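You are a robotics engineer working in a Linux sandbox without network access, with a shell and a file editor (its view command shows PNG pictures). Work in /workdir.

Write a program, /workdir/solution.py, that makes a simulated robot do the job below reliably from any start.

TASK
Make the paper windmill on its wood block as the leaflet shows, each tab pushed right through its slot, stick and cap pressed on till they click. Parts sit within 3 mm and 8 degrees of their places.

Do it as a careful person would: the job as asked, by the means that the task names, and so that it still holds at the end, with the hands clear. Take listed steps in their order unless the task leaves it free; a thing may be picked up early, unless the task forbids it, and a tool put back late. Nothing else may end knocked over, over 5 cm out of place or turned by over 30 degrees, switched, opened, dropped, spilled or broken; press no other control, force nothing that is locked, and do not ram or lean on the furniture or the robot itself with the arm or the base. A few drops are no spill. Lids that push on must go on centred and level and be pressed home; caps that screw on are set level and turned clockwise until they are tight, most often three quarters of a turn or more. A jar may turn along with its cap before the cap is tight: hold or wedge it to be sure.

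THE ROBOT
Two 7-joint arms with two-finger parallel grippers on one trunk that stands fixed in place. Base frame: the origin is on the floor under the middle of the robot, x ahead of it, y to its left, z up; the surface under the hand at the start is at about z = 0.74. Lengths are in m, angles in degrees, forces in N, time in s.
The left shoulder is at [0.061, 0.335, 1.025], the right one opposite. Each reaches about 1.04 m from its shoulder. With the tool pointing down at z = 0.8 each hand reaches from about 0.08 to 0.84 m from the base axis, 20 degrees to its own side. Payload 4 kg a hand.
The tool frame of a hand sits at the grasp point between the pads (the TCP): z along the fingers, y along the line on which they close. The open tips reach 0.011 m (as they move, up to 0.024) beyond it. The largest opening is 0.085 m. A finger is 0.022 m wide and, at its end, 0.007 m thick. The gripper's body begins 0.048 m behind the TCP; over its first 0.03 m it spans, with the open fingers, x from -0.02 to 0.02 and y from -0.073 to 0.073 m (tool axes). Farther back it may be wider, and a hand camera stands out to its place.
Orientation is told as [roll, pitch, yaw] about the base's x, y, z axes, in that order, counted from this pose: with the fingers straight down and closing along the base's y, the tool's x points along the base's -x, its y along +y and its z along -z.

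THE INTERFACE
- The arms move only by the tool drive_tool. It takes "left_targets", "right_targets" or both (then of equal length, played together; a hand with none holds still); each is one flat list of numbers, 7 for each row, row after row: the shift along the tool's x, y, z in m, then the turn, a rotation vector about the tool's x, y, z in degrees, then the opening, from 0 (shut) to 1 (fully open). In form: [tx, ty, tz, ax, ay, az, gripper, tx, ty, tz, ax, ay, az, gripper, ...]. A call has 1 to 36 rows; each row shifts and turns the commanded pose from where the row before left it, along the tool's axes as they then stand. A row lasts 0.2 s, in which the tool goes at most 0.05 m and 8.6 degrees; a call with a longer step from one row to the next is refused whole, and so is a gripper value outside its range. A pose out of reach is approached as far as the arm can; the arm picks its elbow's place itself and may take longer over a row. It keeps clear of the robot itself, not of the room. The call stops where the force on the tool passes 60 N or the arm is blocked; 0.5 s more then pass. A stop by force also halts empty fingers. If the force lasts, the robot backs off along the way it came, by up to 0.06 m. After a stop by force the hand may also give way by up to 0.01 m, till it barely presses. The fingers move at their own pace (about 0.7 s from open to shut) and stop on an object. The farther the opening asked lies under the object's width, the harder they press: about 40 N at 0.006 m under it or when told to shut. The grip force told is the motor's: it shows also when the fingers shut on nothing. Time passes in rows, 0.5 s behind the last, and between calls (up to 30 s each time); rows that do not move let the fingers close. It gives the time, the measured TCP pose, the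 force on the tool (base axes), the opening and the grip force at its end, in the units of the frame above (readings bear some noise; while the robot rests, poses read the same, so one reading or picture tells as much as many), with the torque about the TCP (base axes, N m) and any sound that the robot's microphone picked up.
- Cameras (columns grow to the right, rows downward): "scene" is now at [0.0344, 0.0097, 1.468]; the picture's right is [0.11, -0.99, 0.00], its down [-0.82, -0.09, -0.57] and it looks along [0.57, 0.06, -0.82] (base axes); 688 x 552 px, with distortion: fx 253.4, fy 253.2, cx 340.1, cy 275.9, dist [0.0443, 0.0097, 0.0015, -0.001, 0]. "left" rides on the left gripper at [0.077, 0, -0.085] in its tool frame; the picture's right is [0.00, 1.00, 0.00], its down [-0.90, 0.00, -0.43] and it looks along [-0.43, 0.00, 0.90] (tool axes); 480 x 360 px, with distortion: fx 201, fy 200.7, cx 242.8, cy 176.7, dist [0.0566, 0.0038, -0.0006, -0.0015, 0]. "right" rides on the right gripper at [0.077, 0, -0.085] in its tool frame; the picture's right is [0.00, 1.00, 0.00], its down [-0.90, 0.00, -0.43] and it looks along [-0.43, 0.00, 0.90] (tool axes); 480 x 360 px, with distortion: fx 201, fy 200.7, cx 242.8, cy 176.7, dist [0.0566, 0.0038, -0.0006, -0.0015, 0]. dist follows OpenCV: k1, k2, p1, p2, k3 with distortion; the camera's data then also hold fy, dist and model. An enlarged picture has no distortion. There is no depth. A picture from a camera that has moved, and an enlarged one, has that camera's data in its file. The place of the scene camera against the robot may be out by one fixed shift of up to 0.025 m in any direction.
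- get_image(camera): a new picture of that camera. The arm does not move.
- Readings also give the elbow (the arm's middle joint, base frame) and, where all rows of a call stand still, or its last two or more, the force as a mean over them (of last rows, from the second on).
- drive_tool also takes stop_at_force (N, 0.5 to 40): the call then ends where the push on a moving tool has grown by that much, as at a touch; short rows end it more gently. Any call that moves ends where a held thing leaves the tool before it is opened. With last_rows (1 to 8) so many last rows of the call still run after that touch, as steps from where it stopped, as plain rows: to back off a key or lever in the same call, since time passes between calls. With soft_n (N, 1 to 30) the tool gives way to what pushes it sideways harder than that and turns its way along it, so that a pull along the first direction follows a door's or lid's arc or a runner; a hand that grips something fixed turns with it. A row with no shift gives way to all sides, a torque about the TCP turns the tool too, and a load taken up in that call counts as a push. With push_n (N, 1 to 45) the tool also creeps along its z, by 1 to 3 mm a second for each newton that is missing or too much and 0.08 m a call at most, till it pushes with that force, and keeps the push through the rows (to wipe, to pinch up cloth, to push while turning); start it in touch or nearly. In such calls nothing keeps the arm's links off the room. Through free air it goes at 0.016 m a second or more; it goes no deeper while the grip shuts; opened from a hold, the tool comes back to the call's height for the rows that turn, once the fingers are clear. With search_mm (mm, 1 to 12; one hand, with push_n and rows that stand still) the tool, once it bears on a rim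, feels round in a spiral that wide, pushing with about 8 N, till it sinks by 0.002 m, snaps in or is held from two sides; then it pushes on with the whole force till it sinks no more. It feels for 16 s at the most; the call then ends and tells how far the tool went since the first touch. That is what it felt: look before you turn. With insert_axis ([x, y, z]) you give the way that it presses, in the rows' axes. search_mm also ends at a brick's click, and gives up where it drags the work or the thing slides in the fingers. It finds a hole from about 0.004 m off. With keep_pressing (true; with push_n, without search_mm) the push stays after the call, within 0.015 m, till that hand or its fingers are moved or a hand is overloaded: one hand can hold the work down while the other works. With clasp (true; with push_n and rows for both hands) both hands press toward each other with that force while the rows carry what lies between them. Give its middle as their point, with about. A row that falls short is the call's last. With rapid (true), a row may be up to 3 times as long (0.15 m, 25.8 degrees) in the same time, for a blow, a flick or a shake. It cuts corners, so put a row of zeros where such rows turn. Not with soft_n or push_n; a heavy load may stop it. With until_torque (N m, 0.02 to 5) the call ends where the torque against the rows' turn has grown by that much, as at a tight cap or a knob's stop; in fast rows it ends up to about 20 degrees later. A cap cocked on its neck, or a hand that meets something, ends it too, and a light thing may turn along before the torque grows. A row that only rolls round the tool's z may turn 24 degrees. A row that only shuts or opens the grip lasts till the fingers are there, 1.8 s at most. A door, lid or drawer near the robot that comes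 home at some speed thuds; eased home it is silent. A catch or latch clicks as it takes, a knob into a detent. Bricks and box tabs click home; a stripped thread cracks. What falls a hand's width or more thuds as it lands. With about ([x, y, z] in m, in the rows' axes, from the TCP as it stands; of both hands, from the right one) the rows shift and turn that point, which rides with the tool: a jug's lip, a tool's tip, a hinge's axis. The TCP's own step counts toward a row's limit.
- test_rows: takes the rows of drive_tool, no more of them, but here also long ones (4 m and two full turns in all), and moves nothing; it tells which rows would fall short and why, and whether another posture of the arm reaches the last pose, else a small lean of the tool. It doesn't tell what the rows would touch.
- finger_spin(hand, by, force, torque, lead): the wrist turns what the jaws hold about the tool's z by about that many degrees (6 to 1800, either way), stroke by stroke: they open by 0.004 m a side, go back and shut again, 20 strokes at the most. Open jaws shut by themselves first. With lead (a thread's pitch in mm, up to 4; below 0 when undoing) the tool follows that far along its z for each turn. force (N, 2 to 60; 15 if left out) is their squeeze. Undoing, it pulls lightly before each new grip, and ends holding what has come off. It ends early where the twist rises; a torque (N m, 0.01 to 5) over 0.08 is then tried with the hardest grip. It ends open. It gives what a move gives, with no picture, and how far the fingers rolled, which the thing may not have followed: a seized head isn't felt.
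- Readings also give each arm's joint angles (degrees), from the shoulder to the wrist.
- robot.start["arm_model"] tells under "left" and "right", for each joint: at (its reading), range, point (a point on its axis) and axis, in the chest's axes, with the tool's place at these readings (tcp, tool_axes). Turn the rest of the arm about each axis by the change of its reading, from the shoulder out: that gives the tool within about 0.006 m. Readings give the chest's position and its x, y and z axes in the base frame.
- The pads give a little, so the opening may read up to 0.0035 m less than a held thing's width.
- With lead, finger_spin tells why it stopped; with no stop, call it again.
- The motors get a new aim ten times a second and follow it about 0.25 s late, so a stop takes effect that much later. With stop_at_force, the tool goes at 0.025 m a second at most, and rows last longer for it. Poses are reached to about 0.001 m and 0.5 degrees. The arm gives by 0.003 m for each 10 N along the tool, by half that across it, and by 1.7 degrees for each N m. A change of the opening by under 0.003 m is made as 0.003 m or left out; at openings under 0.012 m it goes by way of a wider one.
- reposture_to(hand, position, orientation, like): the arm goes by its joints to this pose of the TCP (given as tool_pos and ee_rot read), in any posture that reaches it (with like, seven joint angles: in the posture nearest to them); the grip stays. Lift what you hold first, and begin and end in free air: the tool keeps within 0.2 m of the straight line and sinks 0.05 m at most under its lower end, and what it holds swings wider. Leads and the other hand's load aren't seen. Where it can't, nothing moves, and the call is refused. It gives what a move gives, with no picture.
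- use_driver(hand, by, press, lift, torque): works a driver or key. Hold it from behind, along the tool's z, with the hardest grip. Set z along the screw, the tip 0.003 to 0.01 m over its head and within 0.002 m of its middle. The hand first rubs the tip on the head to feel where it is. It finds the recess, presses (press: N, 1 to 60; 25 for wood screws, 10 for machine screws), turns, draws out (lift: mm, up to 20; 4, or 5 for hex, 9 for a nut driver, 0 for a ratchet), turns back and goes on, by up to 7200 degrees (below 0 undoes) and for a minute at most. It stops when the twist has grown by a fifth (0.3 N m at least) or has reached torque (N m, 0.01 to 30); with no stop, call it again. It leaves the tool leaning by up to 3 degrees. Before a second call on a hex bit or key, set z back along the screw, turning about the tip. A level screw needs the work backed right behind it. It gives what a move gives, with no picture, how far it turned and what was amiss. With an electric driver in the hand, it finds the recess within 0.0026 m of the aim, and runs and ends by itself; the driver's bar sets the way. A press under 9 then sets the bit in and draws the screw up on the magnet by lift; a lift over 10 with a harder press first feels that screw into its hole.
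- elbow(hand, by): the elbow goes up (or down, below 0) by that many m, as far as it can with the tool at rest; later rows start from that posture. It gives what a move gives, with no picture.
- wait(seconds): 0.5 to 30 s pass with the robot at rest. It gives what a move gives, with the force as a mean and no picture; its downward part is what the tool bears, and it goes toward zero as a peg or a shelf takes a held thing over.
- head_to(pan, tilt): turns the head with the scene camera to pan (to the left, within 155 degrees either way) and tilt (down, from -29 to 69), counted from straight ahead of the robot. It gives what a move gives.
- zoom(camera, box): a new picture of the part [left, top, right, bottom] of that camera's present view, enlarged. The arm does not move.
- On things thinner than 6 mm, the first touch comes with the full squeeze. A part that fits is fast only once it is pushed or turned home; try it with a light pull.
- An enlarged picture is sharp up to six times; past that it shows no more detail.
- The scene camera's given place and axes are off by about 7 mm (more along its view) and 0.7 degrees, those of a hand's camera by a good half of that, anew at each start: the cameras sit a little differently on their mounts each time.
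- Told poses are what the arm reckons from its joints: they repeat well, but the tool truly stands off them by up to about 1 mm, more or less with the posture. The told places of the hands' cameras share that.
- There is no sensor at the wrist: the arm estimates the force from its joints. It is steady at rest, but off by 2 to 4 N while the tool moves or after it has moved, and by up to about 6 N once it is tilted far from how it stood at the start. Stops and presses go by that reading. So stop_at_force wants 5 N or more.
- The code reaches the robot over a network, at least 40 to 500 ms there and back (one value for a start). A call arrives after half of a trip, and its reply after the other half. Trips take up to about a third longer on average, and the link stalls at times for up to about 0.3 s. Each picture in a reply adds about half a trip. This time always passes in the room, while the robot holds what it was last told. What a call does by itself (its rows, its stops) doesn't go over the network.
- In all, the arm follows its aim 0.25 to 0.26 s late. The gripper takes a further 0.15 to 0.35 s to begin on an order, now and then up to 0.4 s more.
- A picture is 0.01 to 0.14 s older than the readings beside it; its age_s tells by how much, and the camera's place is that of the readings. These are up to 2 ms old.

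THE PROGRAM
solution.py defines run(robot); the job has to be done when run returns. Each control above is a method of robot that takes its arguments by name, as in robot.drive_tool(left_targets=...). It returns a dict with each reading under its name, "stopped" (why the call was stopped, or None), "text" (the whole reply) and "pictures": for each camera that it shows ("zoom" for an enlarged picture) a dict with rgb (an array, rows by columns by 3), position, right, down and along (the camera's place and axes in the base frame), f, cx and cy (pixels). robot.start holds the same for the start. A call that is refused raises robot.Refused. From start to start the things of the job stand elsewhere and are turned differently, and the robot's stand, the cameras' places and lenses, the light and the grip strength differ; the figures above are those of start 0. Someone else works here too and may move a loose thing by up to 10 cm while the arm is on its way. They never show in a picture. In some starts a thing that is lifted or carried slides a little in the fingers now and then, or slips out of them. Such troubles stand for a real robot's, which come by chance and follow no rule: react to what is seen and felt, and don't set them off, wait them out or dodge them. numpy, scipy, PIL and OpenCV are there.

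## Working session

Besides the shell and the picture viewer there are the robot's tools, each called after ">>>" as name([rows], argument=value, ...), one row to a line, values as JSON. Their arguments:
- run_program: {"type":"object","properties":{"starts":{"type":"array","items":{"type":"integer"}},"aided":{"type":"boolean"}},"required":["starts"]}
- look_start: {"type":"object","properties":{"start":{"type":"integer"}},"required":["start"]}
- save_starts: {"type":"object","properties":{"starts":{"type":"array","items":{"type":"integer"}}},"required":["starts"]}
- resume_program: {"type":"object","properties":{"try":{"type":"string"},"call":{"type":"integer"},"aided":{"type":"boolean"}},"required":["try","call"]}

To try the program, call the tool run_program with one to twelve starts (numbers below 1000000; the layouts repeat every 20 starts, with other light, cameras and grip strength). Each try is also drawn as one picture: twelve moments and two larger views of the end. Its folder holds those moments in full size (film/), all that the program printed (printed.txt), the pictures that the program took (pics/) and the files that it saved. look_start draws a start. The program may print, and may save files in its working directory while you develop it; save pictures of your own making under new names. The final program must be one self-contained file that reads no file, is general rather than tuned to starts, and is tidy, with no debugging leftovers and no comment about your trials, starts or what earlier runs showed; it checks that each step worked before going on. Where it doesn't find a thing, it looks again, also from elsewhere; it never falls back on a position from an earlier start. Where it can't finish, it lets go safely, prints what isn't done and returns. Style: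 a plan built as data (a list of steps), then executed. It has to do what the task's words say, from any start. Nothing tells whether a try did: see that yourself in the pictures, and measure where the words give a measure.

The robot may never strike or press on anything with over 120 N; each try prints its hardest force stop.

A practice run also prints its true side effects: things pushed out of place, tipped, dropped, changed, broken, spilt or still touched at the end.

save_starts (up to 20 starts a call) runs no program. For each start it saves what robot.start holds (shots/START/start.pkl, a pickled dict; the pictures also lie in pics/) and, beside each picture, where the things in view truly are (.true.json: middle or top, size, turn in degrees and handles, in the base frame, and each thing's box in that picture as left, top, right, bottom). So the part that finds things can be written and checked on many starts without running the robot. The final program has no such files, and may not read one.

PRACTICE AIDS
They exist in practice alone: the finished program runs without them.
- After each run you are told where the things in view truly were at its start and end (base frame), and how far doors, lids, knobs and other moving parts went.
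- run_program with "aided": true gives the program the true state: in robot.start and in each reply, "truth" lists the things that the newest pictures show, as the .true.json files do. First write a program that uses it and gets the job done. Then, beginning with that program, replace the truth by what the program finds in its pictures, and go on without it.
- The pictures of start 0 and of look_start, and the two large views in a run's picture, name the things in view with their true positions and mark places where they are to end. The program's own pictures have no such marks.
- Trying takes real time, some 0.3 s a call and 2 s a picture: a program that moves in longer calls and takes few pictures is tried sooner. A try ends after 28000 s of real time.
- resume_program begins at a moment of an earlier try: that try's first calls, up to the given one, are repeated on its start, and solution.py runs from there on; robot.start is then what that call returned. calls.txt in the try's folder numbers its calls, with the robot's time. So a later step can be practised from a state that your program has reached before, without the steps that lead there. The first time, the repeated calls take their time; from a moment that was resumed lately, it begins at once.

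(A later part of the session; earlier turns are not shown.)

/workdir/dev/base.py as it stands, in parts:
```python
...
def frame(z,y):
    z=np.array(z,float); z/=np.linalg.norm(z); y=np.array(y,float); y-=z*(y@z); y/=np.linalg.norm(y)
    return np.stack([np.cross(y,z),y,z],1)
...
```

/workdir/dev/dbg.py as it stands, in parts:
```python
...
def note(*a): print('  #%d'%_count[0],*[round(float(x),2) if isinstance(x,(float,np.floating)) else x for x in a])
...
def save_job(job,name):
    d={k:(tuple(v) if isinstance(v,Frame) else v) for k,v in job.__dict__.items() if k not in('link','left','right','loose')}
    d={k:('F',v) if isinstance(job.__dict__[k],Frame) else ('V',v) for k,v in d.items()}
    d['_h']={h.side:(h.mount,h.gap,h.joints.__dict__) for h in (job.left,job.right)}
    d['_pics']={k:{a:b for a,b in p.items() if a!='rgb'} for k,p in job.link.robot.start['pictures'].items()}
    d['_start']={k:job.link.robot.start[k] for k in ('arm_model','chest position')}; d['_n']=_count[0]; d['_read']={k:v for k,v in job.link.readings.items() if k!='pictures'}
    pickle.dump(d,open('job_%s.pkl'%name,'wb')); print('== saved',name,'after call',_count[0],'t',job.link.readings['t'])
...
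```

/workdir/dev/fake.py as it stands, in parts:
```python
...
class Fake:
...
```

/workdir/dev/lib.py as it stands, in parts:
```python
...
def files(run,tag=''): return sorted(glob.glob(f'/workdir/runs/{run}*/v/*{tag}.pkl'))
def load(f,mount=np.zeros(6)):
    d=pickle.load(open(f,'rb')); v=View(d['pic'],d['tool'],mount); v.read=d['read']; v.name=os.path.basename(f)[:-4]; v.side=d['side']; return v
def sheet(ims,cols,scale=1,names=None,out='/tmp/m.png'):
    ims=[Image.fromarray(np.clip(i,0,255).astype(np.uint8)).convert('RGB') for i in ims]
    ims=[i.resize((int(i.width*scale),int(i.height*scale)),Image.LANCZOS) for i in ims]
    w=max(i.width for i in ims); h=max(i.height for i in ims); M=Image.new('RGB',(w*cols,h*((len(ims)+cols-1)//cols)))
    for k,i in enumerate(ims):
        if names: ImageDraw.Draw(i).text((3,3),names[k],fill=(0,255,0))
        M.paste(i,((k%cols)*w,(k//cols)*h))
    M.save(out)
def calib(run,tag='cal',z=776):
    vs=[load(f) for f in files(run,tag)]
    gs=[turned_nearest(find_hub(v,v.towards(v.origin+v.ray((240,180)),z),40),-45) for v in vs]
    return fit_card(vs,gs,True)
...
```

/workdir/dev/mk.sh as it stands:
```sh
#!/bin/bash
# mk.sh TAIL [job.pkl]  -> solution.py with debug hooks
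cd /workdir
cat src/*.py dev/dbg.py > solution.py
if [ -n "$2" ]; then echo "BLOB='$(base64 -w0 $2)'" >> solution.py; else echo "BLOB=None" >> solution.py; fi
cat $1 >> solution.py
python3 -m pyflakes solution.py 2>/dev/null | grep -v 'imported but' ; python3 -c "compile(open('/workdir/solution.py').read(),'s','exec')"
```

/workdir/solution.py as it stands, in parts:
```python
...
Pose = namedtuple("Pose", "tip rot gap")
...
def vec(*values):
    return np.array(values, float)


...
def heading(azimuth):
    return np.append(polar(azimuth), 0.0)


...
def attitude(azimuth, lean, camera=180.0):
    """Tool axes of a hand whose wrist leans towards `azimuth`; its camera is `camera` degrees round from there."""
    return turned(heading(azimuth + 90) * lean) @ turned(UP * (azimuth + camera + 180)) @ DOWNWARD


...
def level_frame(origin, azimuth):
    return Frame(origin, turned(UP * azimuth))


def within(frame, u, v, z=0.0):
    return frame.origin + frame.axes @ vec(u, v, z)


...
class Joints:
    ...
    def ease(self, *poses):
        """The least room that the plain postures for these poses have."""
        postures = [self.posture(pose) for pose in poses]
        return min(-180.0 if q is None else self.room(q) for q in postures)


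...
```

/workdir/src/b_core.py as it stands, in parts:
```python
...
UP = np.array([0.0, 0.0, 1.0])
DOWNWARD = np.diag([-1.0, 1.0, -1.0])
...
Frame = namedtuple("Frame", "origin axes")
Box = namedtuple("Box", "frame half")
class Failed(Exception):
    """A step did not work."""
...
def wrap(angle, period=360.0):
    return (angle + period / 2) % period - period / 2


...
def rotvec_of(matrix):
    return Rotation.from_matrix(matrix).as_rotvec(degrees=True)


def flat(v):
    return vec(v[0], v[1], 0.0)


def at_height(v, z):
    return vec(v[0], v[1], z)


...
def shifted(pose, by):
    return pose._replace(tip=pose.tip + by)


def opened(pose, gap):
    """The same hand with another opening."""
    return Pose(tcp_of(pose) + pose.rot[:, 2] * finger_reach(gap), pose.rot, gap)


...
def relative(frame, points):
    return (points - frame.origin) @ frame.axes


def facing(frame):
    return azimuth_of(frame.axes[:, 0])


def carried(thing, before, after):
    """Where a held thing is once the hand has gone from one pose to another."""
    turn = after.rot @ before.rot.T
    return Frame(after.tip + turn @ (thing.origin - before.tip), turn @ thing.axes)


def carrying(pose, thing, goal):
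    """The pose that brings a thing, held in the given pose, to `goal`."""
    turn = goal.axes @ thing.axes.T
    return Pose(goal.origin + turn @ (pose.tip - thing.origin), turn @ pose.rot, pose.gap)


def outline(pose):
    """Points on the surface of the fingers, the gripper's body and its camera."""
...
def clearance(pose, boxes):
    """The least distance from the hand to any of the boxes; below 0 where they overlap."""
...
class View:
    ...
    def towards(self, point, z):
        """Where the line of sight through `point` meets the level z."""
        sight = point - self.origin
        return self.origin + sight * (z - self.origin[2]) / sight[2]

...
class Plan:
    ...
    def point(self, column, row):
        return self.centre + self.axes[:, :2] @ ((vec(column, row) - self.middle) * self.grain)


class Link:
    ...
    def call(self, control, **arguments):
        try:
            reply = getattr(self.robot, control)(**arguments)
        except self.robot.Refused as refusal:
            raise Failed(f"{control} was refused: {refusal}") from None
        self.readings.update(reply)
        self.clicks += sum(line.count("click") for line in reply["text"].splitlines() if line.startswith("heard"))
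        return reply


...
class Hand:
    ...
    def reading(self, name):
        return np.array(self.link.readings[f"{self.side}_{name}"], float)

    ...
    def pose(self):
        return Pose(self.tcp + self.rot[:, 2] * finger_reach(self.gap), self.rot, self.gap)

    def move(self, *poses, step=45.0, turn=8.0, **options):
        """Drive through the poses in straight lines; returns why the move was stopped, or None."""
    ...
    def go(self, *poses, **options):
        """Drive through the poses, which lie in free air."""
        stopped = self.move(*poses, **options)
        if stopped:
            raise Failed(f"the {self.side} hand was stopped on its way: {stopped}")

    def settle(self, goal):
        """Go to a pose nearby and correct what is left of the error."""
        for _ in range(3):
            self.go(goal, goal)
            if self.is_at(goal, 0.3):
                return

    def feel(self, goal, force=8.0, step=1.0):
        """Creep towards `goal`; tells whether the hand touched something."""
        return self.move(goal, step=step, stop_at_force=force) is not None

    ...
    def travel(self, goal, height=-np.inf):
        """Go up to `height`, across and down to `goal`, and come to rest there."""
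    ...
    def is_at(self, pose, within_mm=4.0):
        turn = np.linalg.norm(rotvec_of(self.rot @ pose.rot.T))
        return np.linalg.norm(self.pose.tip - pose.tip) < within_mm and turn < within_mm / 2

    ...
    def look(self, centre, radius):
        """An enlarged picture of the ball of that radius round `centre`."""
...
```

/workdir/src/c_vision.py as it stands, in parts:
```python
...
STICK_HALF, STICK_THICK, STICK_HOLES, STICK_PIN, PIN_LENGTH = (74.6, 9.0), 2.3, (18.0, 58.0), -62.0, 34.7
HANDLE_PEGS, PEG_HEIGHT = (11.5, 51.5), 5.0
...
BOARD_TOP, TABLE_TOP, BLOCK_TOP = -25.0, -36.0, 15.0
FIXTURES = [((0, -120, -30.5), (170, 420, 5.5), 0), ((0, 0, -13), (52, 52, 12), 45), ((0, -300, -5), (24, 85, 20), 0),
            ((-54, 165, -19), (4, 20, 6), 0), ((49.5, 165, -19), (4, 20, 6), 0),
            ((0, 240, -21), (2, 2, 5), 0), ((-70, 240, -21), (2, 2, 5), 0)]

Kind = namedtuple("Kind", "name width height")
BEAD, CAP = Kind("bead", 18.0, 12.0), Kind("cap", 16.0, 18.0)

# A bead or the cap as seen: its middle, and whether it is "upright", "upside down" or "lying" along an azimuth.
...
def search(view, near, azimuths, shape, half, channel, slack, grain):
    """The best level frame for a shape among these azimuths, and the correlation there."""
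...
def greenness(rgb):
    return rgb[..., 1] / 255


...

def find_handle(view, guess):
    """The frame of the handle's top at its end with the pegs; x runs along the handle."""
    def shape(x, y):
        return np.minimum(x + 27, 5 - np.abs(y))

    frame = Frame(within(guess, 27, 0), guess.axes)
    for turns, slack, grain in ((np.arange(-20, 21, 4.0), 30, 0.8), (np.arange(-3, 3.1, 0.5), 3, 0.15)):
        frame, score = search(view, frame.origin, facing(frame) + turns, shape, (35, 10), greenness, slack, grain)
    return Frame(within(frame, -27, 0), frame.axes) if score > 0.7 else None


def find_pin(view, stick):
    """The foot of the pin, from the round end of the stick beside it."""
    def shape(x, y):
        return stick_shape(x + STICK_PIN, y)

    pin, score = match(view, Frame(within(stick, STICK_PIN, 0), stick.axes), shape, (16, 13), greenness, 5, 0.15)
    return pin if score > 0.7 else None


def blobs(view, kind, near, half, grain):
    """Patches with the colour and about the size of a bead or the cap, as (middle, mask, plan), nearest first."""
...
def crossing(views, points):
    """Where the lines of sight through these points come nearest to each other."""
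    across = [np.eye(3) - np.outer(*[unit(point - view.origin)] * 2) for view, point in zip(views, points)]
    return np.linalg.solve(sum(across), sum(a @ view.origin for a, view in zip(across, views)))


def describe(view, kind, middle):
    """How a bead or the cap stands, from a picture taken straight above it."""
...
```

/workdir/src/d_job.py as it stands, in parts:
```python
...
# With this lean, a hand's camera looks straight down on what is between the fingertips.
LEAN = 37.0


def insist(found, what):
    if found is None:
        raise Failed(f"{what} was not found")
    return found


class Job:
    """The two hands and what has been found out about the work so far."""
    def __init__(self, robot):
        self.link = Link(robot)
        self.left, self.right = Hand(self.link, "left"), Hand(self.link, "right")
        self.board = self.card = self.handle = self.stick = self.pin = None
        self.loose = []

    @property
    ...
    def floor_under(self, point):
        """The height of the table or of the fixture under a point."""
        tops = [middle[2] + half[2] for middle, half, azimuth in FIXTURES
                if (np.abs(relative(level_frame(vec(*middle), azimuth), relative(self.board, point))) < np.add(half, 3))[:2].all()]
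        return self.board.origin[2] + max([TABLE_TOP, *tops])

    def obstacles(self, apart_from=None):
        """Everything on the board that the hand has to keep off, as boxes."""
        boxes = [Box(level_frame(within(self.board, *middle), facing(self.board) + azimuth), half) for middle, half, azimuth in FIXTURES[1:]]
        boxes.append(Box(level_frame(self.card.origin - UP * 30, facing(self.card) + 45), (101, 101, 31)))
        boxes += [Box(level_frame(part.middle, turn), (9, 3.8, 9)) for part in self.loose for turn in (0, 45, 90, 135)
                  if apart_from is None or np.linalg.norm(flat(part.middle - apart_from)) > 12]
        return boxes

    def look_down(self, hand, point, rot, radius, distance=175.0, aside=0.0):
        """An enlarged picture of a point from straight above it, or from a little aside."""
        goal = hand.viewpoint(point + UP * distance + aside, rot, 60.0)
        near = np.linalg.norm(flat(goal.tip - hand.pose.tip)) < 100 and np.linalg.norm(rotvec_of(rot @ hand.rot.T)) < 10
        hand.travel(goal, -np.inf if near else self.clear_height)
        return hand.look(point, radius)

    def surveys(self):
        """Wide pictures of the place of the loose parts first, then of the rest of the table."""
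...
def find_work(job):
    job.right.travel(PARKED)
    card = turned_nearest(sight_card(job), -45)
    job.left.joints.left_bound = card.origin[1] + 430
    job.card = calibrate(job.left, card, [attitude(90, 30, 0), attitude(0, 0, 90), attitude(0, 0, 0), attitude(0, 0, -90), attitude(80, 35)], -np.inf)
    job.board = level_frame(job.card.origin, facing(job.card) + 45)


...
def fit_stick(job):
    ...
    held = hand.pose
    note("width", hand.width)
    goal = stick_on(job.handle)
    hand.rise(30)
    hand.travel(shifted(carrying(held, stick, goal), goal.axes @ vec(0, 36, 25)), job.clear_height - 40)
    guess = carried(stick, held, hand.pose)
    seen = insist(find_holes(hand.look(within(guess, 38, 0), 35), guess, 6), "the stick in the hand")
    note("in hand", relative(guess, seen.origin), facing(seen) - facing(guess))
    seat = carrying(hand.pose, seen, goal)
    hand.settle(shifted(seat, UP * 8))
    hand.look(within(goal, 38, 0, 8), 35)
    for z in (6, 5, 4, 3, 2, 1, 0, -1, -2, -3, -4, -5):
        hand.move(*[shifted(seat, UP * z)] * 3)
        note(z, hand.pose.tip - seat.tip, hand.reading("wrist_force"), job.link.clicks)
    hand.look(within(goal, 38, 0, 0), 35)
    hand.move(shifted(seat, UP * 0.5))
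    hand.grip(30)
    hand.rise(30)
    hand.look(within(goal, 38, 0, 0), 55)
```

```bash
cd /workdir
cat > /tmp/t.py <<'E'
exec(open('/workdir/dev/lib.py').read())
exec(open('/workdir/dev/fake.py').read())
for n in range(20):
    F=Fake(n,globals()); T={}
    for t in F.start['truth']: T.setdefault(t['name'],[]).append(t)
    C=np.array(T['windmill card'][0]['centre'])*1000
    J=F.J['right']; out=[]
    for az in (-65,-75,-85,-95):
        out.append([round(min(J.ease(Pose(C+vec(60,-85,z),attitude(az,l,cam),18)) for z,l in ((-3,58),(28,80)))) for cam in (90,-90)])
    o2=[]
    for az in (-75,-90,-105,-120):
        o2.append([round(J.ease(Pose(C+vec(0,-240,62)+102*heading(az+20),attitude(az,80,cam),2))) for cam in (90,-90)])
    lf=T.get('paper windmill leaflet'); s=''
    if lf:
        t=lf[0]; k=[k for k in t if 'turn' in k or 'yaw' in k][0]; fr=level_frame(np.array(t['centre'])*1000-C,t[k]); h=np.array(t['size'])*500
        s=sorted([within(fr,a*h[0],b*h[1])[:2].round().astype(int).tolist() for a in(-1,1) for b in (-1,1)])[:2]
    print(n,C[:2],out,o2,s)
print(attitude(-75,80,90)[:,0])
E
python3 /tmp/t.py
```

```text
0 [525. 165.] [[24, 21], [43, 28], [46, -14], [46, -4]] [[26, 14], [45, 27], [38, 37], [18, 14]] 
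1 [475.  65.] [[32, 19], [44, 28], [49, 37], [41, -13]] [[21, 8], [37, 20], [39, 32], [21, 20]] 
2 [475. 115.] [[35, 22], [47, 32], [49, -12], [43, -8]] [[26, 12], [43, 25], [34, 33], [15, 14]] 
3 [525. 115.] [[27, 18], [42, 29], [47, -11], [47, -10]] [[21, 9], [39, 23], [42, 35], [22, 21]] 
4 [425. 115.] [[41, 26], [49, 34], [42, -13], [33, -6]] [[32, 16], [44, 27], [26, 25], [9, 8]] [[219, 45], [234, -375]]
5 [575.  65.] [[-5, -3], [30, 22], [44, 30], [47, -14]] [[6, 0], [30, 16], [48, 30], [35, 34]] 
6 [525.  15.] [[20, 11], [34, 21], [47, 31], [49, -11]] [[8, -1], [27, 13], [44, 26], [33, 33]] 
7 [425. 115.] [[41, 26], [49, 34], [42, -13], [33, -6]] [[31, 16], [44, 27], [26, 26], [9, 8]] [[193, -329], [244, 88]]
8 [525. 115.] [[27, 18], [42, 29], [47, -11], [47, -10]] [[21, 9], [39, 23], [42, 35], [22, 21]] 
9 [475.  15.] [[28, 15], [40, 25], [50, 33], [41, -11]] [[14, 3], [31, 16], [46, 27], [27, 26]] 
10 [425.  15.] [[35, 19], [46, 28], [41, 35], [31, -11]] [[20, 7], [34, 18], [39, 29], [22, 21]] 
11 [575. 165.] [[-180, -180], [27, 19], [43, -12], [45, -8]] [[19, 10], [41, 25], [47, 38], [26, 10]] 
12 [425.  15.] [[35, 19], [46, 28], [41, 35], [31, -11]] [[20, 7], [34, 18], [39, 29], [22, 21]] 
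13 [575. 115.] [[-9, -9], [29, 23], [44, -10], [46, -12]] [[13, 6], [35, 21], [51, 34], [30, 13]] 
14 [425.  65.] [[38, 23], [50, 31], [41, 39], [32, -12]] [[26, 11], [41, 23], [32, 31], [15, 14]] 
15 [425.  15.] [[35, 19], [46, 28], [41, 35], [31, -11]] [[20, 7], [34, 18], [39, 29], [22, 21]] 
16 [525. -35.] [[16, 7], [30, 18], [43, 27], [49, 36]] [[-1, -7], [21, 8], [38, 21], [40, 33]] 
17 [525. 115.] [[27, 18], [42, 29], [47, -11], [47, -10]] [[21, 9], [39, 23], [42, 35], [22, 21]] 
18 [475.  15.] [[28, 15], [40, 25], [50, 33], [41, -11]] [[14, 3], [31, 15], [46, 27], [27, 26]] [[205, 59], [256, -358]]
19 [475.  65.] [[32, 19], [44, 28], [49, 37], [41, -13]] [[21, 8], [37, 20], [39, 32], [21, 20]] 
[0.97 0.26 0.  ]
```

```bash
cd /workdir; python3 - <<'E'
s=open('src/b_core.py').read()
s=s.replace('''        self.clicks += sum(line.count("click") for line in reply["text"].splitlines() if line.startswith("heard"))''',
'''        heard = " ".join(line for line in reply["text"].splitlines() if line.startswith("heard"))
        self.clicks += heard.count("click") + heard.count("snap")''')
s=s.replace('''        """Go to a pose nearby and correct what is left of the error."""
        for _ in range(3):
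            self.go(goal, goal)
            if self.is_at(goal, 0.3):
                return
''','''        """Go to a pose nearby and come to rest there."""
        self.go(goal, goal)
        if not self.is_at(goal, 1.3):
            self.go(goal, goal)
''')
open('src/b_core.py','w').write(s)
s=open('src/c_vision.py').read()
s=s.replace('''Kind = namedtuple("Kind", "name width height")
BEAD, CAP = Kind("bead", 18.0, 12.0), Kind("cap", 16.0, 18.0)
''','''# `bare` is how much of a part's foot the fingers leave free.
Kind = namedtuple("Kind", "name width height bare")
BEAD, CAP = Kind("bead", 18.0, 12.0, 2.0), Kind("cap", 16.0, 18.0, 4.0)
''')
open('src/c_vision.py','w').write(s)
s=open('src/d_job.py').read()
a=s.index('    def obstacles('); b=s.index('    def look_down')
s=s[:a]+'''    def obstacles(self, floor, apart_from):
        """What stands above the level `floor`, as boxes; a loose part at `apart_from` is left out."""
        boxes = [Box(level_frame(within(self.board, *middle), facing(self.board) + azimuth), half) for middle, half, azimuth in FIXTURES]
        boxes.append(Box(level_frame(self.card.origin - UP * 30, facing(self.card) + 45), (101, 101, 31 + 40 * bool(self.folded))))
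        boxes += [Box(level_frame(part.middle, turn), (9, 3.8, 9)) for part in self.loose for turn in (0, 45, 90, 135)
                  if np.linalg.norm(flat(part.middle - apart_from)) > 12]
        return [box for box in boxes if box.frame.origin[2] + box.half[2] > floor + 0.5]

'''+s[b:]
s=s.replace("        self.loose = []\n","        self.loose, self.folded = [], 0\n")
a=s.index('    seat = carrying(hand.pose, seen, goal)')
s=s[:a]+'''    seat = carrying(hand.pose, seen, goal)
    hand.settle(shifted(seat, UP * 8))
    hand.feel(shifted(seat, UP * -3), 8)
    note("stick down", hand.pose.tip - seat.tip, hand.reading("wrist_force"), job.link.clicks)
    if hand.pose.tip[2] - seat.tip[2] > 3:
        raise Failed("the stick did not go over the pegs")
    hand.grip(28)
    hand.rise(12)
    press_home(job, within(goal, 38, 0), hand.rot, "the stick")
    view = job.look_down(hand, within(goal, STICK_PIN, 0), attitude(PLACING_AZIMUTH, LEAN), 30)
    job.pin = insist(find_pin(view, goal), "the pin")
    note("pin", job.pin, relative(goal, job.pin))


def press_home(job, top, rot, what):
    """Press straight down with the shut fingers until it clicks; `top` is where the pressed spot ends up."""
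    hand, before = job.left, job.link.clicks
    home = Pose(top + 11 * rot[:, 0], rot, 0.0)
    hand.grip(0)
    hand.settle(shifted(home, UP * 8))
    for depth in (5, 7, 8.5, 10):
        hand.move(*[shifted(home, -UP * depth)] * 3, step=2.5)
        note("press", depth, hand.pose.tip - home.tip, hand.reading("wrist_force"), job.link.clicks)
        if job.link.clicks > before:
            break
    hand.go(shifted(home, UP * 8), shifted(home, UP * 30))
    if job.link.clicks == before:
        raise Failed(f"{what} did not click")


# ---------------------------------------------------------------- the beads and the cap

def part_grip(job, part, azimuth, lean, back=0.0, lift=0.0):
    """The hand on a part, its lowest corner `back` from the part's middle towards the wrist."""
    rot, side = attitude(azimuth, lean), np.sign(lean)
    corner = at_height(part.middle, job.floor_under(part.middle) + part.kind.bare + lift) + side * back * heading(azimuth)
    return Pose(corner + side * 11 * rot[:, 0], rot, part.kind.width - 6)


def best_grip(job, part, stances, backs=(0, 3, 6)):
    """Among these (azimuth, lean), the grip with most room for hand and arm: (merit, pose, azimuth, lean)."""
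    boxes, rated = job.obstacles(job.floor_under(part.middle), part.middle), []
    for azimuth, lean in stances:
        grips = {(back, lift): part_grip(job, part, azimuth, lean, back, lift) for back in backs for lift in (0, 2.5)}
        room, grip = max(((min(clearance(opened(grip, part.kind.width + 10), boxes), 4) - (back - backs[0]) / 6 - lift / 3, grip)
                          for (back, lift), grip in grips.items()), key=lambda rating: rating[0])
        ease = job.left.joints.ease(grip, shifted(grip, UP * 60))
        rated.append((min(room, ease / 4) + min(ease, 30) / 30 - abs(wrap(azimuth - PLACING_AZIMUTH)) / 400, grip, azimuth, lean))
    return max(rated, key=lambda rating: rating[0])


def upright_grip(job, part):
    return best_grip(job, part, [(azimuth, LEAN) for azimuth in range(-180, 180, 15)])


def inspect(job, part):
    """Look closely at a part from two places, to learn exactly where and how it stands."""
    _, grip, azimuth, _ = upright_grip(job, part)
    views, points, near = [], [], part.middle
    for aside, radius in ((70 * heading(azimuth) + UP * 20, 40), (0.0, 28)):
        views.append(job.look_down(job.left, near, grip.rot, radius, aside=aside))
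        found = blobs(views[-1], part.kind, near, radius, 0.25)
        near = insist(found[0][0] if found else None, f"the {part.kind.name}")
        points.append(near)
    middle = crossing(views, points)
    seen = insist(describe(views[-1], part.kind, middle), f"the {part.kind.name}")
    rise = (part.kind.width if seen.stance == "lying" else part.kind.height) / 2
    note("inspect", seen, "z err", middle[2] - job.floor_under(middle) - rise)
    return seen._replace(middle=views[-1].towards(middle, job.floor_under(middle) + rise))


def find_part(job, kind):
    """The loose part of this kind that is easiest to take."""
    for _ in job.surveys():
        found = [part for part in job.loose if part.kind is kind]
        if found:
            return inspect(job, max(found, key=lambda part: upright_grip(job, part)[0]))
    raise Failed(f"the {kind.name} was not found")


def take(job, part, grip):
    """Shut the fingers on a part and lift it."""
    hand, ready = job.left, opened(grip, part.kind.width + 10)
    near = np.linalg.norm(flat(ready.tip - hand.pose.tip)) < 30 and np.linalg.norm(rotvec_of(ready.rot @ hand.rot.T)) < 5
    hand.travel(shifted(ready, UP * 20), -np.inf if near else job.clear_height)
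    if hand.feel(ready, step=4):
        raise Failed(f"something is in the way beside the {part.kind.name}")
    hand.grip(grip.gap)
    held = hand.pose
    note("take", held.tip - grip.tip, hand.width)
    if abs(hand.width - part.kind.width) > 3.5:
        raise Failed(f"the fingers missed the {part.kind.name}")
    hand.rise(40)
    return held


def turning_place(job, part):
    """A free spot on the board, and an azimuth, at which the hand can lean far either way."""
    rated = []
    for x, y in product((-90, 0, 90), (-160, 215, 265)):
        spot = part._replace(middle=within(job.board, x, y, BOARD_TOP + 8))
        boxes = job.obstacles(spot.middle[2] - 8, part.middle)
        for azimuth in range(0, 360, 30):
            grips = [opened(part_grip(job, spot, azimuth, lean, TURNING_BACK), 45) for lean in TURNING_LEANS]
            if min(clearance(grip, boxes) for grip in grips) > 8 and clearance(Pose(spot.middle, DOWNWARD, 20.0), boxes) > 8:
                rated.append((min(job.left.joints.ease(*grips), 25) - np.linalg.norm(spot.middle - part.middle) / 100, spot, azimuth))
    if not rated:
        raise Failed(f"there is no room to turn the {part.kind.name} over")
    return max(rated, key=lambda rating: rating[0])[1:]


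def stand_up(job, part):
    """Turn a part over, a quarter turn at a time, until it stands upright."""
    hand, known = job.left, None
    for _ in range(6):
        if part.stance == "upright":
            return part
        azimuths = range(0, 360, 15) if part.stance != "lying" else (part.azimuth, part.azimuth + 180)
        stances = [(a, lean) for a in azimuths for lean in TURNING_LEANS
                   if known is None or part.stance != "lying" or heading(a) @ known * lean > 0]
        merit, grip, _, lean = best_grip(job, part, stances, (TURNING_BACK,))
        end_lean = sum(TURNING_LEANS) - lean
        if merit < 1:
            merit, grip, _, lean = best_grip(job, part, [(a, lean) for a in azimuths for lean in (10, 25)])
            end_lean = lean
        spot, azimuth = turning_place(job, part)
        note("turn", merit, lean, end_lean, spot.middle, azimuth)
        held = take(job, part, grip)
        rot = attitude(azimuth, end_lean)
        down = Pose(spot.middle + rot @ held.rot.T @ (held.tip - part.middle), rot, held.gap)
        drop = max(part.kind.height, part.kind.width) / 2
        low = min(outline(down)[:, 2].min(), spot.middle[2] - drop)
        down = shifted(down, UP * (job.floor_under(spot.middle) - low))
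        hand.travel(shifted(down, UP * 6), job.clear_height)
        hand.feel(shifted(down, -UP * 4), 6)
        hand.rise(1)
        hand.grip(part.kind.width + 10)
        hand.rise(30)
        turn = rot @ held.rot.T
        known = turn @ (-UP if part.stance == "upside down" else known) if part.stance == "upside down" or known is not None else None
        part = inspect(job, spot)
    raise Failed(f"the {part.kind.name} could not be stood upright")


def see_held(job, part, held):
    """Where the middle of the part in the hand now is."""
    hand = job.left
    guess = carried(level_frame(part.middle, 0), held, hand.pose).origin
    top = guess + UP * (part.kind.height / 2 - 1)
    found = blobs(hand.look(top, 22), part.kind, top, 16, 0.15)
    if not found or abs(hand.width - part.kind.width) > 3.5:
        raise Failed(f"the {part.kind.name} has slipped out of the fingers")
    note("held", found[0][0] - top, found[0][1].sum() * 0.15 ** 2)
    return at_height(found[0][0], guess[2])


def thread_part(job, kind, rest):
    """Put a part on the pin; its foot ends `rest` above the stick."""
    hand = job.left
    part = stand_up(job, find_part(job, kind))
    held = take(job, part, upright_grip(job, part)[1])
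    seat = job.pin + UP * (rest + kind.height / 2)
    entry = PIN_LENGTH - rest
    rot = attitude(PLACING_AZIMUTH, LEAN)
    goal = Pose(seat + rot @ held.rot.T @ (held.tip - part.middle), rot, held.gap)
    hand.travel(shifted(goal, UP * (entry + 8)), job.clear_height)
    goal = shifted(hand.pose, seat - see_held(job, part, held))
    hand.settle(shifted(goal, UP * (entry + 2)))
    hand.look(seat + UP * entry, 22)
    touched = hand.feel(shifted(goal, UP * (entry - 6)), 10)
    note("entered", touched, hand.pose.tip - goal.tip - UP * entry, hand.reading("wrist_force"))
    if not touched:
        touched = hand.feel(shifted(goal, UP * 0.5), 10, 3)
    note("down", touched, hand.pose.tip - goal.tip, hand.reading("wrist_force"), job.link.clicks)
    hand.grip(kind.width + 5)
    hand.rise(45)
    hand.look(seat, 30)
'''
s=s.replace('''LEAN = 37.0
''','''LEAN, PLACING_AZIMUTH = 37.0, 100.0
# A part is taken with one of these leans and put down with the other, which gives it a quarter turn.
TURNING_LEANS, TURNING_BACK = (55.0, -35.0), 5.0
''')
open('src/d_job.py','w').write(s)
E
cat > dev/t1.py <<'E'
def run(robot):
    job=Job(robot)
    TAG[0]='find'; find_work(job); save_job(job,'find')
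    TAG[0]='stick'; fit_stick(job); save_job(job,'stick')
    TAG[0]='bead'; thread_part(job,BEAD,0); save_job(job,'bead')
    TAG[0]='bead2'; thread_part(job,BEAD,12)
    TAG[0]='cap'; thread_part(job,CAP,25)
    press_home(job,job.pin+UP*43,job.left.rot,'cap')
E
dev/mk.sh dev/t1.py
```

```text
(no output)
```

>>> run_program(starts=[1,4,5])

```text
start 1: the program crashed; ended at 46 s after 27 calls; force stops 0; side effects: pw stick is still touched; picture: runs/020_start1/film.png
truly, at the start (base frame, m): hub bead middle [0.514, 0.374, 0.746], turned -136.0 degrees; hub bead middle [0.455, 0.278, 0.757], turned -153.0 degrees; windmill card middle [0.475, 0.065, 0.776], turned -45.0 degrees; pinned stick middle [0.477, 0.23, 0.781], turned 0.0 degrees; pin cap middle [0.605, 0.303, 0.76], turned -122.0 degrees; windmill card fourth tip middle [0.421, -0.021, 0.776], turned to -0.0 degrees (shut 149.0, open 0.0); windmill card fourth vane middle [0.461, -0.007, 0.776], turned to -0.0 degrees (shut 80.0, open 0.0); windmill card third vane middle [0.403, 0.079, 0.776], turned to -0.0 degrees (shut 80.0, open 0.0); windmill card third tip middle [0.389, 0.119, 0.776], turned to -0.0 degrees (shut 149.0, open 0.0); paper windmill board middle [0.475, -0.055, 0.765], turned -90.0 degrees; windmill card first vane middle [0.547, 0.051, 0.776], turned to -0.0 degrees (shut 80.0, open 0.0); windmill card second vane middle [0.489, 0.137, 0.776], turned to -0.0 degrees (shut 80.0, open 0.0); windmill card first tip middle [0.561, 0.011, 0.776], turned to -0.0 degrees (shut 149.0, open 0.0); windmill card second tip middle [0.529, 0.151, 0.776], turned to -0.0 degrees (shut 149.0, open 0.0); bamboo handle middle [0.475, -0.348, 0.791], turned -90.0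 degrees
truly, at the end (base frame, m): hub bead middle [0.514, 0.374, 0.746], turned -136.0 degrees; hub bead middle [0.455, 0.278, 0.757], turned -153.0 degrees; windmill card middle [0.475, 0.065, 0.776], turned -45.0 degrees; pinned stick middle [0.476, -0.238, 0.814], turned -90.0 degrees; pin cap middle [0.605, 0.303, 0.76], turned -122.0 degrees; bamboo handle middle [0.475, -0.348, 0.791], turned -90.0 degrees; paper windmill board middle [0.475, -0.055, 0.765], turned -90.0 degrees; windmill card fourth tip middle [0.421, -0.021, 0.776], turned to -0.0 degrees (shut 149.0, open 0.0); windmill card fourth vane middle [0.461, -0.007, 0.776], turned to -0.0 degrees (shut 80.0, open 0.0); windmill card first tip middle [0.561, 0.011, 0.776], turned to -0.0 degrees (shut 149.0, open 0.0); windmill card first vane middle [0.547, 0.051, 0.776], turned to -0.0 degrees (shut 80.0, open 0.0); windmill card third vane middle [0.403, 0.079, 0.776], turned to -0.0 degrees (shut 80.0, open 0.0); paper windmill leaflet middle [0.853, -0.154, 0.873], turned -79.0 degrees; windmill card third tip middle [0.389, 0.119, 0.776], turned to -0.0 degrees (shut 149.0, open 0.0); windmill card second vane middle [0.489, 0.137, 0.776], turned to -0.0 degrees (shut 80.0, open 0.0); windmill card second tip middle [0.529, 0.151, 0.776], turned to -0.0 degrees (shut 149.0, open 0.0)
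truly, parts that move: windmill card fourth tip turns from 149 (shut) to 0 (open) degrees: -0 at the start, -0 to -0 on the way, -0 at the end; windmill card fourth vane turns from 80 (shut) to 0 (open) degrees: -0 at the start, -0 to -0 on the way, -0 at the end; windmill card third vane turns from 80 (shut) to 0 (open) degrees: -0 at the start, -0 to -0 on the way, -0 at the end; windmill card third tip turns from 149 (shut) to 0 (open) degrees: -0 at the start, -0 to -0 on the way, -0 at the end; windmill card first vane turns from 80 (shut) to 0 (open) degrees: -0 at the start, -0 to -0 on the way, -0 at the end; windmill card second vane turns from 80 (shut) to 0 (open) degrees: -0 at the start, -0 to -0 on the way, -0 at the end; windmill card first tip turns from 149 (shut) to 0 (open) degrees: -0 at the start, -0 to -0 on the way, -0 at the end; windmill card second tip turns from 149 (shut) to 0 (open) degrees: -0 at the start, -0 to -0 on the way, -0 at the end
== saved find after call 12 t 20.6
  #18 stick [477.2  231.33 766.06] -0.08 lean 15
  #19 settle 1 [ 0.59 -0.03  0.18] [-0.1   0.1  -0.05]
  #20 settle 1 [-0.07  0.07  0.39] [ 0.39 -0.   -0.02]
  #21 width 17.9
  #24 in hand [-1.59 -0.94 -0.44] 0.94
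  #26 settle 2 [ 0.56 -0.88  0.49] [-0.   -0.1   0.11]
   call 27 stopped: stopped in row 11 (left hand): the force on the tool changed by as much as was asked; the commanded pose now lies on the row's line, as far along as the tool got
  #27 stick down [ 0.03 -0.48  4.09] [1.3 2.1 1. ] 0
Traceback (most recent call last):
  File "solution.py", line 1075, in run
    TAG[0]='stick'; fit_stick(job); save_job(job,'stick')
                    ~~~~~~~~~^^^^^
  File "solution.py", line 856, in fit_stick
    raise Failed("the stick did not go over the pegs")
<run_path>.Failed: the stick did not go over the pegs

start 4: the program crashed; ended at 36 s after 22 calls; force stops 0; side effects: none; picture: runs/020_start4/film.png
truly, at the start (base frame, m): hub bead middle [0.46, 0.38, 0.757], turned -51.0 degrees; hub bead middle [0.402, 0.241, 0.757], turned 129.0 degrees; windmill card middle [0.425, 0.115, 0.776], turned -45.0 degrees; pinned stick middle [0.427, 0.28, 0.781], turned 0.0 degrees; pin cap middle [0.491, 0.447, 0.749], turned -54.0 degrees; windmill card fourth tip middle [0.371, 0.029, 0.776], turned to -0.0 degrees (shut 149.0, open 0.0); windmill card fourth vane middle [0.411, 0.043, 0.776], turned to -0.0 degrees (shut 80.0, open 0.0); paper windmill board middle [0.425, -0.005, 0.765], turned -90.0 degrees; windmill card third vane middle [0.353, 0.129, 0.776], turned to -0.0 degrees (shut 80.0, open 0.0); windmill card first tip middle [0.511, 0.061, 0.776], turned to -0.0 degrees (shut 149.0, open 0.0); windmill card first vane middle [0.497, 0.101, 0.776], turned to -0.0 degrees (shut 80.0, open 0.0); windmill card third tip middle [0.339, 0.169, 0.776], turned to -0.0 degrees (shut 149.0, open 0.0); windmill card second vane middle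 [0.439, 0.187, 0.776], turned to -0.0 degrees (shut 80.0, open 0.0); windmill card second tip middle [0.479, 0.201, 0.776], turned to -0.0 degrees (shut 149.0, open 0.0); bamboo handle middle [0.425, -0.298, 0.791], turned -90.0 degrees; paper windmill leaflet middle [0.748, -0.047, 0.873], turned -88.0 degrees
truly, at the end (base frame, m): hub bead middle [0.46, 0.38, 0.757], turned -51.0 degrees; hub bead middle [0.402, 0.241, 0.757], turned 129.0 degrees; windmill card middle [0.425, 0.115, 0.776], turned -45.0 degrees; pinned stick middle [0.431, 0.28, 0.781], turned -1.0 degrees; pin cap middle [0.491, 0.447, 0.749], turned -54.0 degrees; windmill card second tip middle [0.479, 0.201, 0.776], turned to -0.0 degrees (shut 149.0, open 0.0); windmill card second vane middle [0.439, 0.187, 0.776], turned to -0.0 degrees (shut 80.0, open 0.0); windmill card third tip middle [0.339, 0.169, 0.776], turned to -0.0 degrees (shut 149.0, open 0.0); windmill card first vane middle [0.497, 0.101, 0.776], turned to -0.0 degrees (shut 80.0, open 0.0); windmill card third vane middle [0.353, 0.129, 0.776], turned to -0.0 degrees (shut 80.0, open 0.0); windmill card first tip middle [0.511, 0.061, 0.776], turned to -0.0 degrees (shut 149.0, open 0.0); windmill card fourth vane middle [0.411, 0.043, 0.776], turned to -0.0 degrees (shut 80.0, open 0.0); windmill card fourth tip middle [0.371, 0.029, 0.776], turned to -0.0 degrees (shut 149.0, open 0.0); paper windmill board middle [0.425, -0.005, 0.765], turned -90.0 degrees; bamboo handle middle [0.425, -0.298, 0.791], turned -90.0 degrees; paper windmill leaflet middle [0.748, -0.047, 0.873], turned -88.0 degrees
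truly, parts that move: windmill card fourth tip turns from 149 (shut) to 0 (open) degrees: -0 at the start, -0 to -0 on the way, -0 at the end; windmill card fourth vane turns from 80 (shut) to 0 (open) degrees: -0 at the start, -0 to -0 on the way, -0 at the end; windmill card third vane turns from 80 (shut) to 0 (open) degrees: -0 at the start, -0 to -0 on the way, -0 at the end; windmill card first tip turns from 149 (shut) to 0 (open) degrees: -0 at the start, -0 to -0 on the way, -0 at the end; windmill card first vane turns from 80 (shut) to 0 (open) degrees: -0 at the start, -0 to -0 on the way, -0 at the end; windmill card third tip turns from 149 (shut) to 0 (open) degrees: -0 at the start, -0 to -0 on the way, -0 at the end; windmill card second vane turns from 80 (shut) to 0 (open) degrees: -0 at the start, -0 to -0 on the way, -0 at the end; windmill card second tip turns from 149 (shut) to 0 (open) degrees: -0 at the start, -0 to -0 on the way, -0 at the end
== saved find after call 12 t 20.1
  #18 stick [428.57 280.76 766.22] -0.4 lean 15
  #19 settle 1 [ 0.76 -0.96 -0.07] [ 0.1  -0.    0.23]
  #20 settle 1 [ 0.16  0.29 -0.27] [ 0.1  -0.   -0.27]
  #21 width 18.2
   call 22 stopped: stopped in row 1 (left hand): the held thing left the tool; the commanded pose is now the measured one
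Traceback (most recent call last):
  File "solution.py", line 1075, in run
    TAG[0]='stick'; fit_stick(job); save_job(job,'stick')
                    ~~~~~~~~~^^^^^
  File "solution.py", line 846, in fit_stick
    hand.rise(30)
    ~~~~~~~~~^^^^
  File "solution.py", line 373, in rise
    self.go(shifted(self.pose, UP * by))
    ~~~~~~~^^^^^^^^^^^^^^^^^^^^^^^^^^^^^
  File "solution.py", line 356, in go
    raise Failed(f"the {self.side} hand was stopped on its way: {stopped}")
<run_path>.Failed: the left hand was stopped on its way: stopped in row 1 (left hand): the held thing left the tool; the commanded pose is now the measured one

start 5: the program crashed; ended at 31 s after 20 calls; force stops 0; side effects: none; picture: runs/020_start5/film.png
truly, at the start (base frame, m): hub bead middle [0.543, 0.384, 0.748], turned -178.0 degrees; hub bead middle [0.64, 0.303, 0.757], turned 37.0 degrees; windmill card middle [0.575, 0.065, 0.776], turned -45.0 degrees; pinned stick middle [0.577, 0.23, 0.781], turned 0.0 degrees; pin cap middle [0.71, 0.324, 0.76], turned 125.0 degrees; windmill card fourth tip middle [0.521, -0.021, 0.776], turned to -0.0 degrees (shut 149.0, open 0.0); windmill card third vane middle [0.503, 0.079, 0.776], turned to -0.0 degrees (shut 80.0, open 0.0); windmill card third tip middle [0.489, 0.119, 0.776], turned to -0.0 degrees (shut 149.0, open 0.0); windmill card fourth vane middle [0.561, -0.007, 0.776], turned to -0.0 degrees (shut 80.0, open 0.0); windmill card second vane middle [0.589, 0.137, 0.776], turned to -0.0 degrees (shut 80.0, open 0.0); paper windmill board middle [0.575, -0.055, 0.765], turned -90.0 degrees; windmill card second tip middle [0.629, 0.152, 0.776], turned to -0.0 degrees (shut 149.0, open 0.0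); windmill card first vane middle [0.647, 0.051, 0.776], turned to -0.0 degrees (shut 80.0, open 0.0)
truly, at the end (base frame, m): hub bead middle [0.543, 0.384, 0.748], turned -178.0 degrees; hub bead middle [0.64, 0.303, 0.757], turned 37.0 degrees; windmill card middle [0.575, 0.065, 0.776], turned -45.0 degrees; pinned stick middle [0.577, 0.23, 0.781], turned 0.0 degrees; pin cap middle [0.71, 0.324, 0.76], turned 125.0 degrees; bamboo handle middle [0.575, -0.348, 0.791], turned -90.0 degrees; paper windmill board middle [0.575, -0.055, 0.765], turned -90.0 degrees; windmill card fourth tip middle [0.521, -0.021, 0.776], turned to -0.0 degrees (shut 149.0, open 0.0); windmill card fourth vane middle [0.561, -0.007, 0.776], turned to -0.0 degrees (shut 80.0, open 0.0); windmill card first tip middle [0.661, 0.011, 0.776], turned to -0.0 degrees (shut 149.0, open 0.0); windmill card first vane middle [0.647, 0.051, 0.776], turned to -0.0 degrees (shut 80.0, open 0.0); paper windmill leaflet middle [0.898, -0.128, 0.873], turned -95.0 degrees; windmill card third vane middle [0.503, 0.079, 0.776], turned to -0.0 degrees (shut 80.0, open 0.0); windmill card third tip middle [0.489, 0.119, 0.776], turned to -0.0 degrees (shut 149.0, open 0.0); windmill card second vane middle [0.589, 0.137, 0.776], turned to -0.0 degrees (shut 80.0, open 0.0); windmill card second tip middle [0.629, 0.152, 0.776], turned to -0.0 degrees (shut 149.0, open 0.0)
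truly, parts that move: windmill card fourth tip turns from 149 (shut) to 0 (open) degrees: -0 at the start, -0 to -0 on the way, -0 at the end; windmill card third vane turns from 80 (shut) to 0 (open) degrees: -0 at the start, -0 to -0 on the way, -0 at the end; windmill card third tip turns from 149 (shut) to 0 (open) degrees: -0 at the start, -0 to -0 on the way, -0 at the end; windmill card fourth vane turns from 80 (shut) to 0 (open) degrees: -0 at the start, -0 to -0 on the way, -0 at the end; windmill card second vane turns from 80 (shut) to 0 (open) degrees: -0 at the start, -0 to -0 on the way, -0 at the end; windmill card second tip turns from 149 (shut) to 0 (open) degrees: -0 at the start, -0 to -0 on the way, -0 at the end; windmill card first vane turns from 80 (shut) to 0 (open) degrees: -0 at the start, -0 to -0 on the way, -0 at the end; windmill card first tip turns from 149 (shut) to 0 (open) degrees: -0 at the start, -0 to -0 on the way, -0 at the end
== saved find after call 12 t 20.2
Traceback (most recent call last):
  File "solution.py", line 1075, in run
    TAG[0]='stick'; fit_stick(job); save_job(job,'stick')
                    ~~~~~~~~~^^^^^
  File "solution.py", line 835, in fit_stick
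    job.handle = see_handle(job, lean)
                 ~~~~~~~~~~^^^^^^^^^^^
  File "solution.py", line 809, in see_handle
    raise Failed("the handle was not found")
<run_path>.Failed: the handle was not found
```

```bash
cd /workdir; cat > /tmp/t.py <<'E'
exec(open('/workdir/dev/lib.py').read())
vs=[load(f) for f in files('020_start5','stick')[1:]+files('020_start1','stick')[-1:]+files('020_start4','stick')[-1:]]
ims=[v.rgb for v in vs]+[np.array(Image.open(sorted(glob.glob(f'runs/020_start{n}/film/*'))[-1]).convert('RGB').resize((480,360))) for n in (4,)]
sheet(ims,3,0.8,[v.name for v in vs]+['4'])
d=pickle.load(open('runs/020_start5/job_find.pkl','rb')) if 0 else None
card,m=calib('020_start5','find') if 0 else (None,None)
for v in vs[:3]:
    print(v.origin, find_handle(v,level_frame(vec(575,-243,791),-90)))
E
python3 /tmp/t.py; ls runs/020_start4/film
```

```text
[ 574.4 -275.6  963.2] Frame(origin=array([ 575.16, -246.27,  791.  ]), axes=array([[-0.01,  1.  ,  0.  ],
       [-1.  , -0.01,  0.  ],
       [ 0.  ,  0.  ,  1.  ]]))
[ 572.9 -288.5 1050.3] Frame(origin=array([ 576.16, -246.74,  791.  ]), axes=array([[-0.01,  1.  ,  0.  ],
       [-1.  , -0.01,  0.  ],
       [ 0.  ,  0.  ,  1.  ]]))
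[ 573.6 -275.1  965.4] Frame(origin=array([ 575.21, -258.83,  791.  ]), axes=array([[-0.01,  1.  ,  0.  ],
       [-1.  , -0.01,  0.  ],
       [ 0.  ,  0.  ,  1.  ]]))
00_0s.png
01_9s.png
02_9s.png
03_14s.png
04_14s.png
05_20s.png
06_20s.png
07_27s.png
08_27s.png
09_32s.png
10_32s.png
11_36s.png
```

View /tmp/m.png

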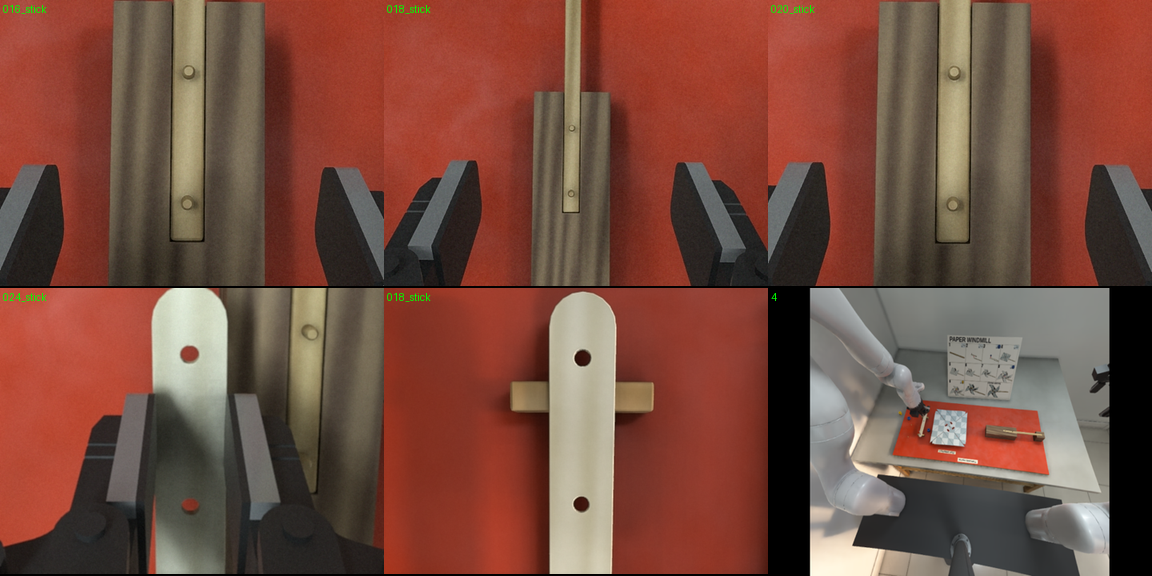

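```bash
cd /workdir; python3 - <<'E'
s=open('src/c_vision.py').read()
a=s.index('def find_handle'); b=s.index('def find_pin')
s=s[:a]+'''def find_handle(view, guess):
    """The frame of the handle's top at its end with the pegs; x runs along the handle."""
    def shape(x, y):
        return np.minimum(x + 27, 5 - np.abs(y))

    frame = Frame(within(guess, 27, 0), guess.axes)
    for turns, slack, grain in ((np.arange(-20, 21, 4.0), 30, 0.8), (np.arange(-3, 3.1, 0.5), 3, 0.15)):
        frame, score = search(view, frame.origin, facing(frame) + turns, shape, (35, 10), greenness, slack, grain)
        plan = view.plan(within(frame, -27, 0), (25, 4.3), 0.1, frame.axes)
        rims = greenness(plan.rgb)[np.abs(plan.y[:, 0]) > 2.6].mean(0)
        end = plan.point(np.argmax(ndimage.gaussian_filter1d(rims, 4, order=1)), plan.middle[1])
        frame = Frame(end + 27 * frame.axes[:, 0], frame.axes)
    return Frame(end, frame.axes) if score > 0.7 else None


'''+s[b:]
open('src/c_vision.py','w').write(s)
E
cat > /tmp/t.py <<'E'
exec(open('/workdir/dev/lib.py').read())
ims=[]
def f_(v,g):
    s=find_handle(v,level_frame(g,-90)); print('  handle',s and ((s.origin-g).round(2),round(facing(s),2)))
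    P=v.plan(within(s,32,0,5),(34,7),0.1,s.axes); im=np.clip(P.rgb,0,255).astype(np.uint8).copy()
    for x in HANDLE_PEGS: cv2.circle(im,(int(P.middle[0]+(x-32)*10),int(P.middle[1])),21,(255,0,0),1)
    ims.append(im)
for run in ('017_start4','017_start5','017_start16'):
    card,m=calib(run); C=card.origin; print(run,C)
    for f in files(run,'pegs')[:2]: f_(load(f,m),C+vec(0,-308,15))
for f in files('020_start5','stick')[1::2]: f_(load(f),vec(575,-243,791))
sheet(ims,2,1)
E
python3 /tmp/t.py
```

```text
017_start4 [426.15 116.11 776.94]
  handle NoneTraceback (most recent call last):
  File "/tmp/t.py", line 10, in <module>
    for f in files(run,'pegs')[:2]: f_(load(f,m),C+vec(0,-308,15))
                                    ~~^^^^^^^^^^^^^^^^^^^^^^^^^^^^
  File "/tmp/t.py", line 5, in f_
    P=v.plan(within(s,32,0,5),(34,7),0.1,s.axes); im=np.clip(P.rgb,0,255).astype(np.uint8).copy()
             ~~~~~~^^^^^^^^^^
  File "/workdir/src/b_core.py", line 114, in within
    return frame.origin + frame.axes @ vec(u, v, z)
           ^^^^^^^^^^^^
AttributeError: 'NoneType' object has no attribute 'origin'
```

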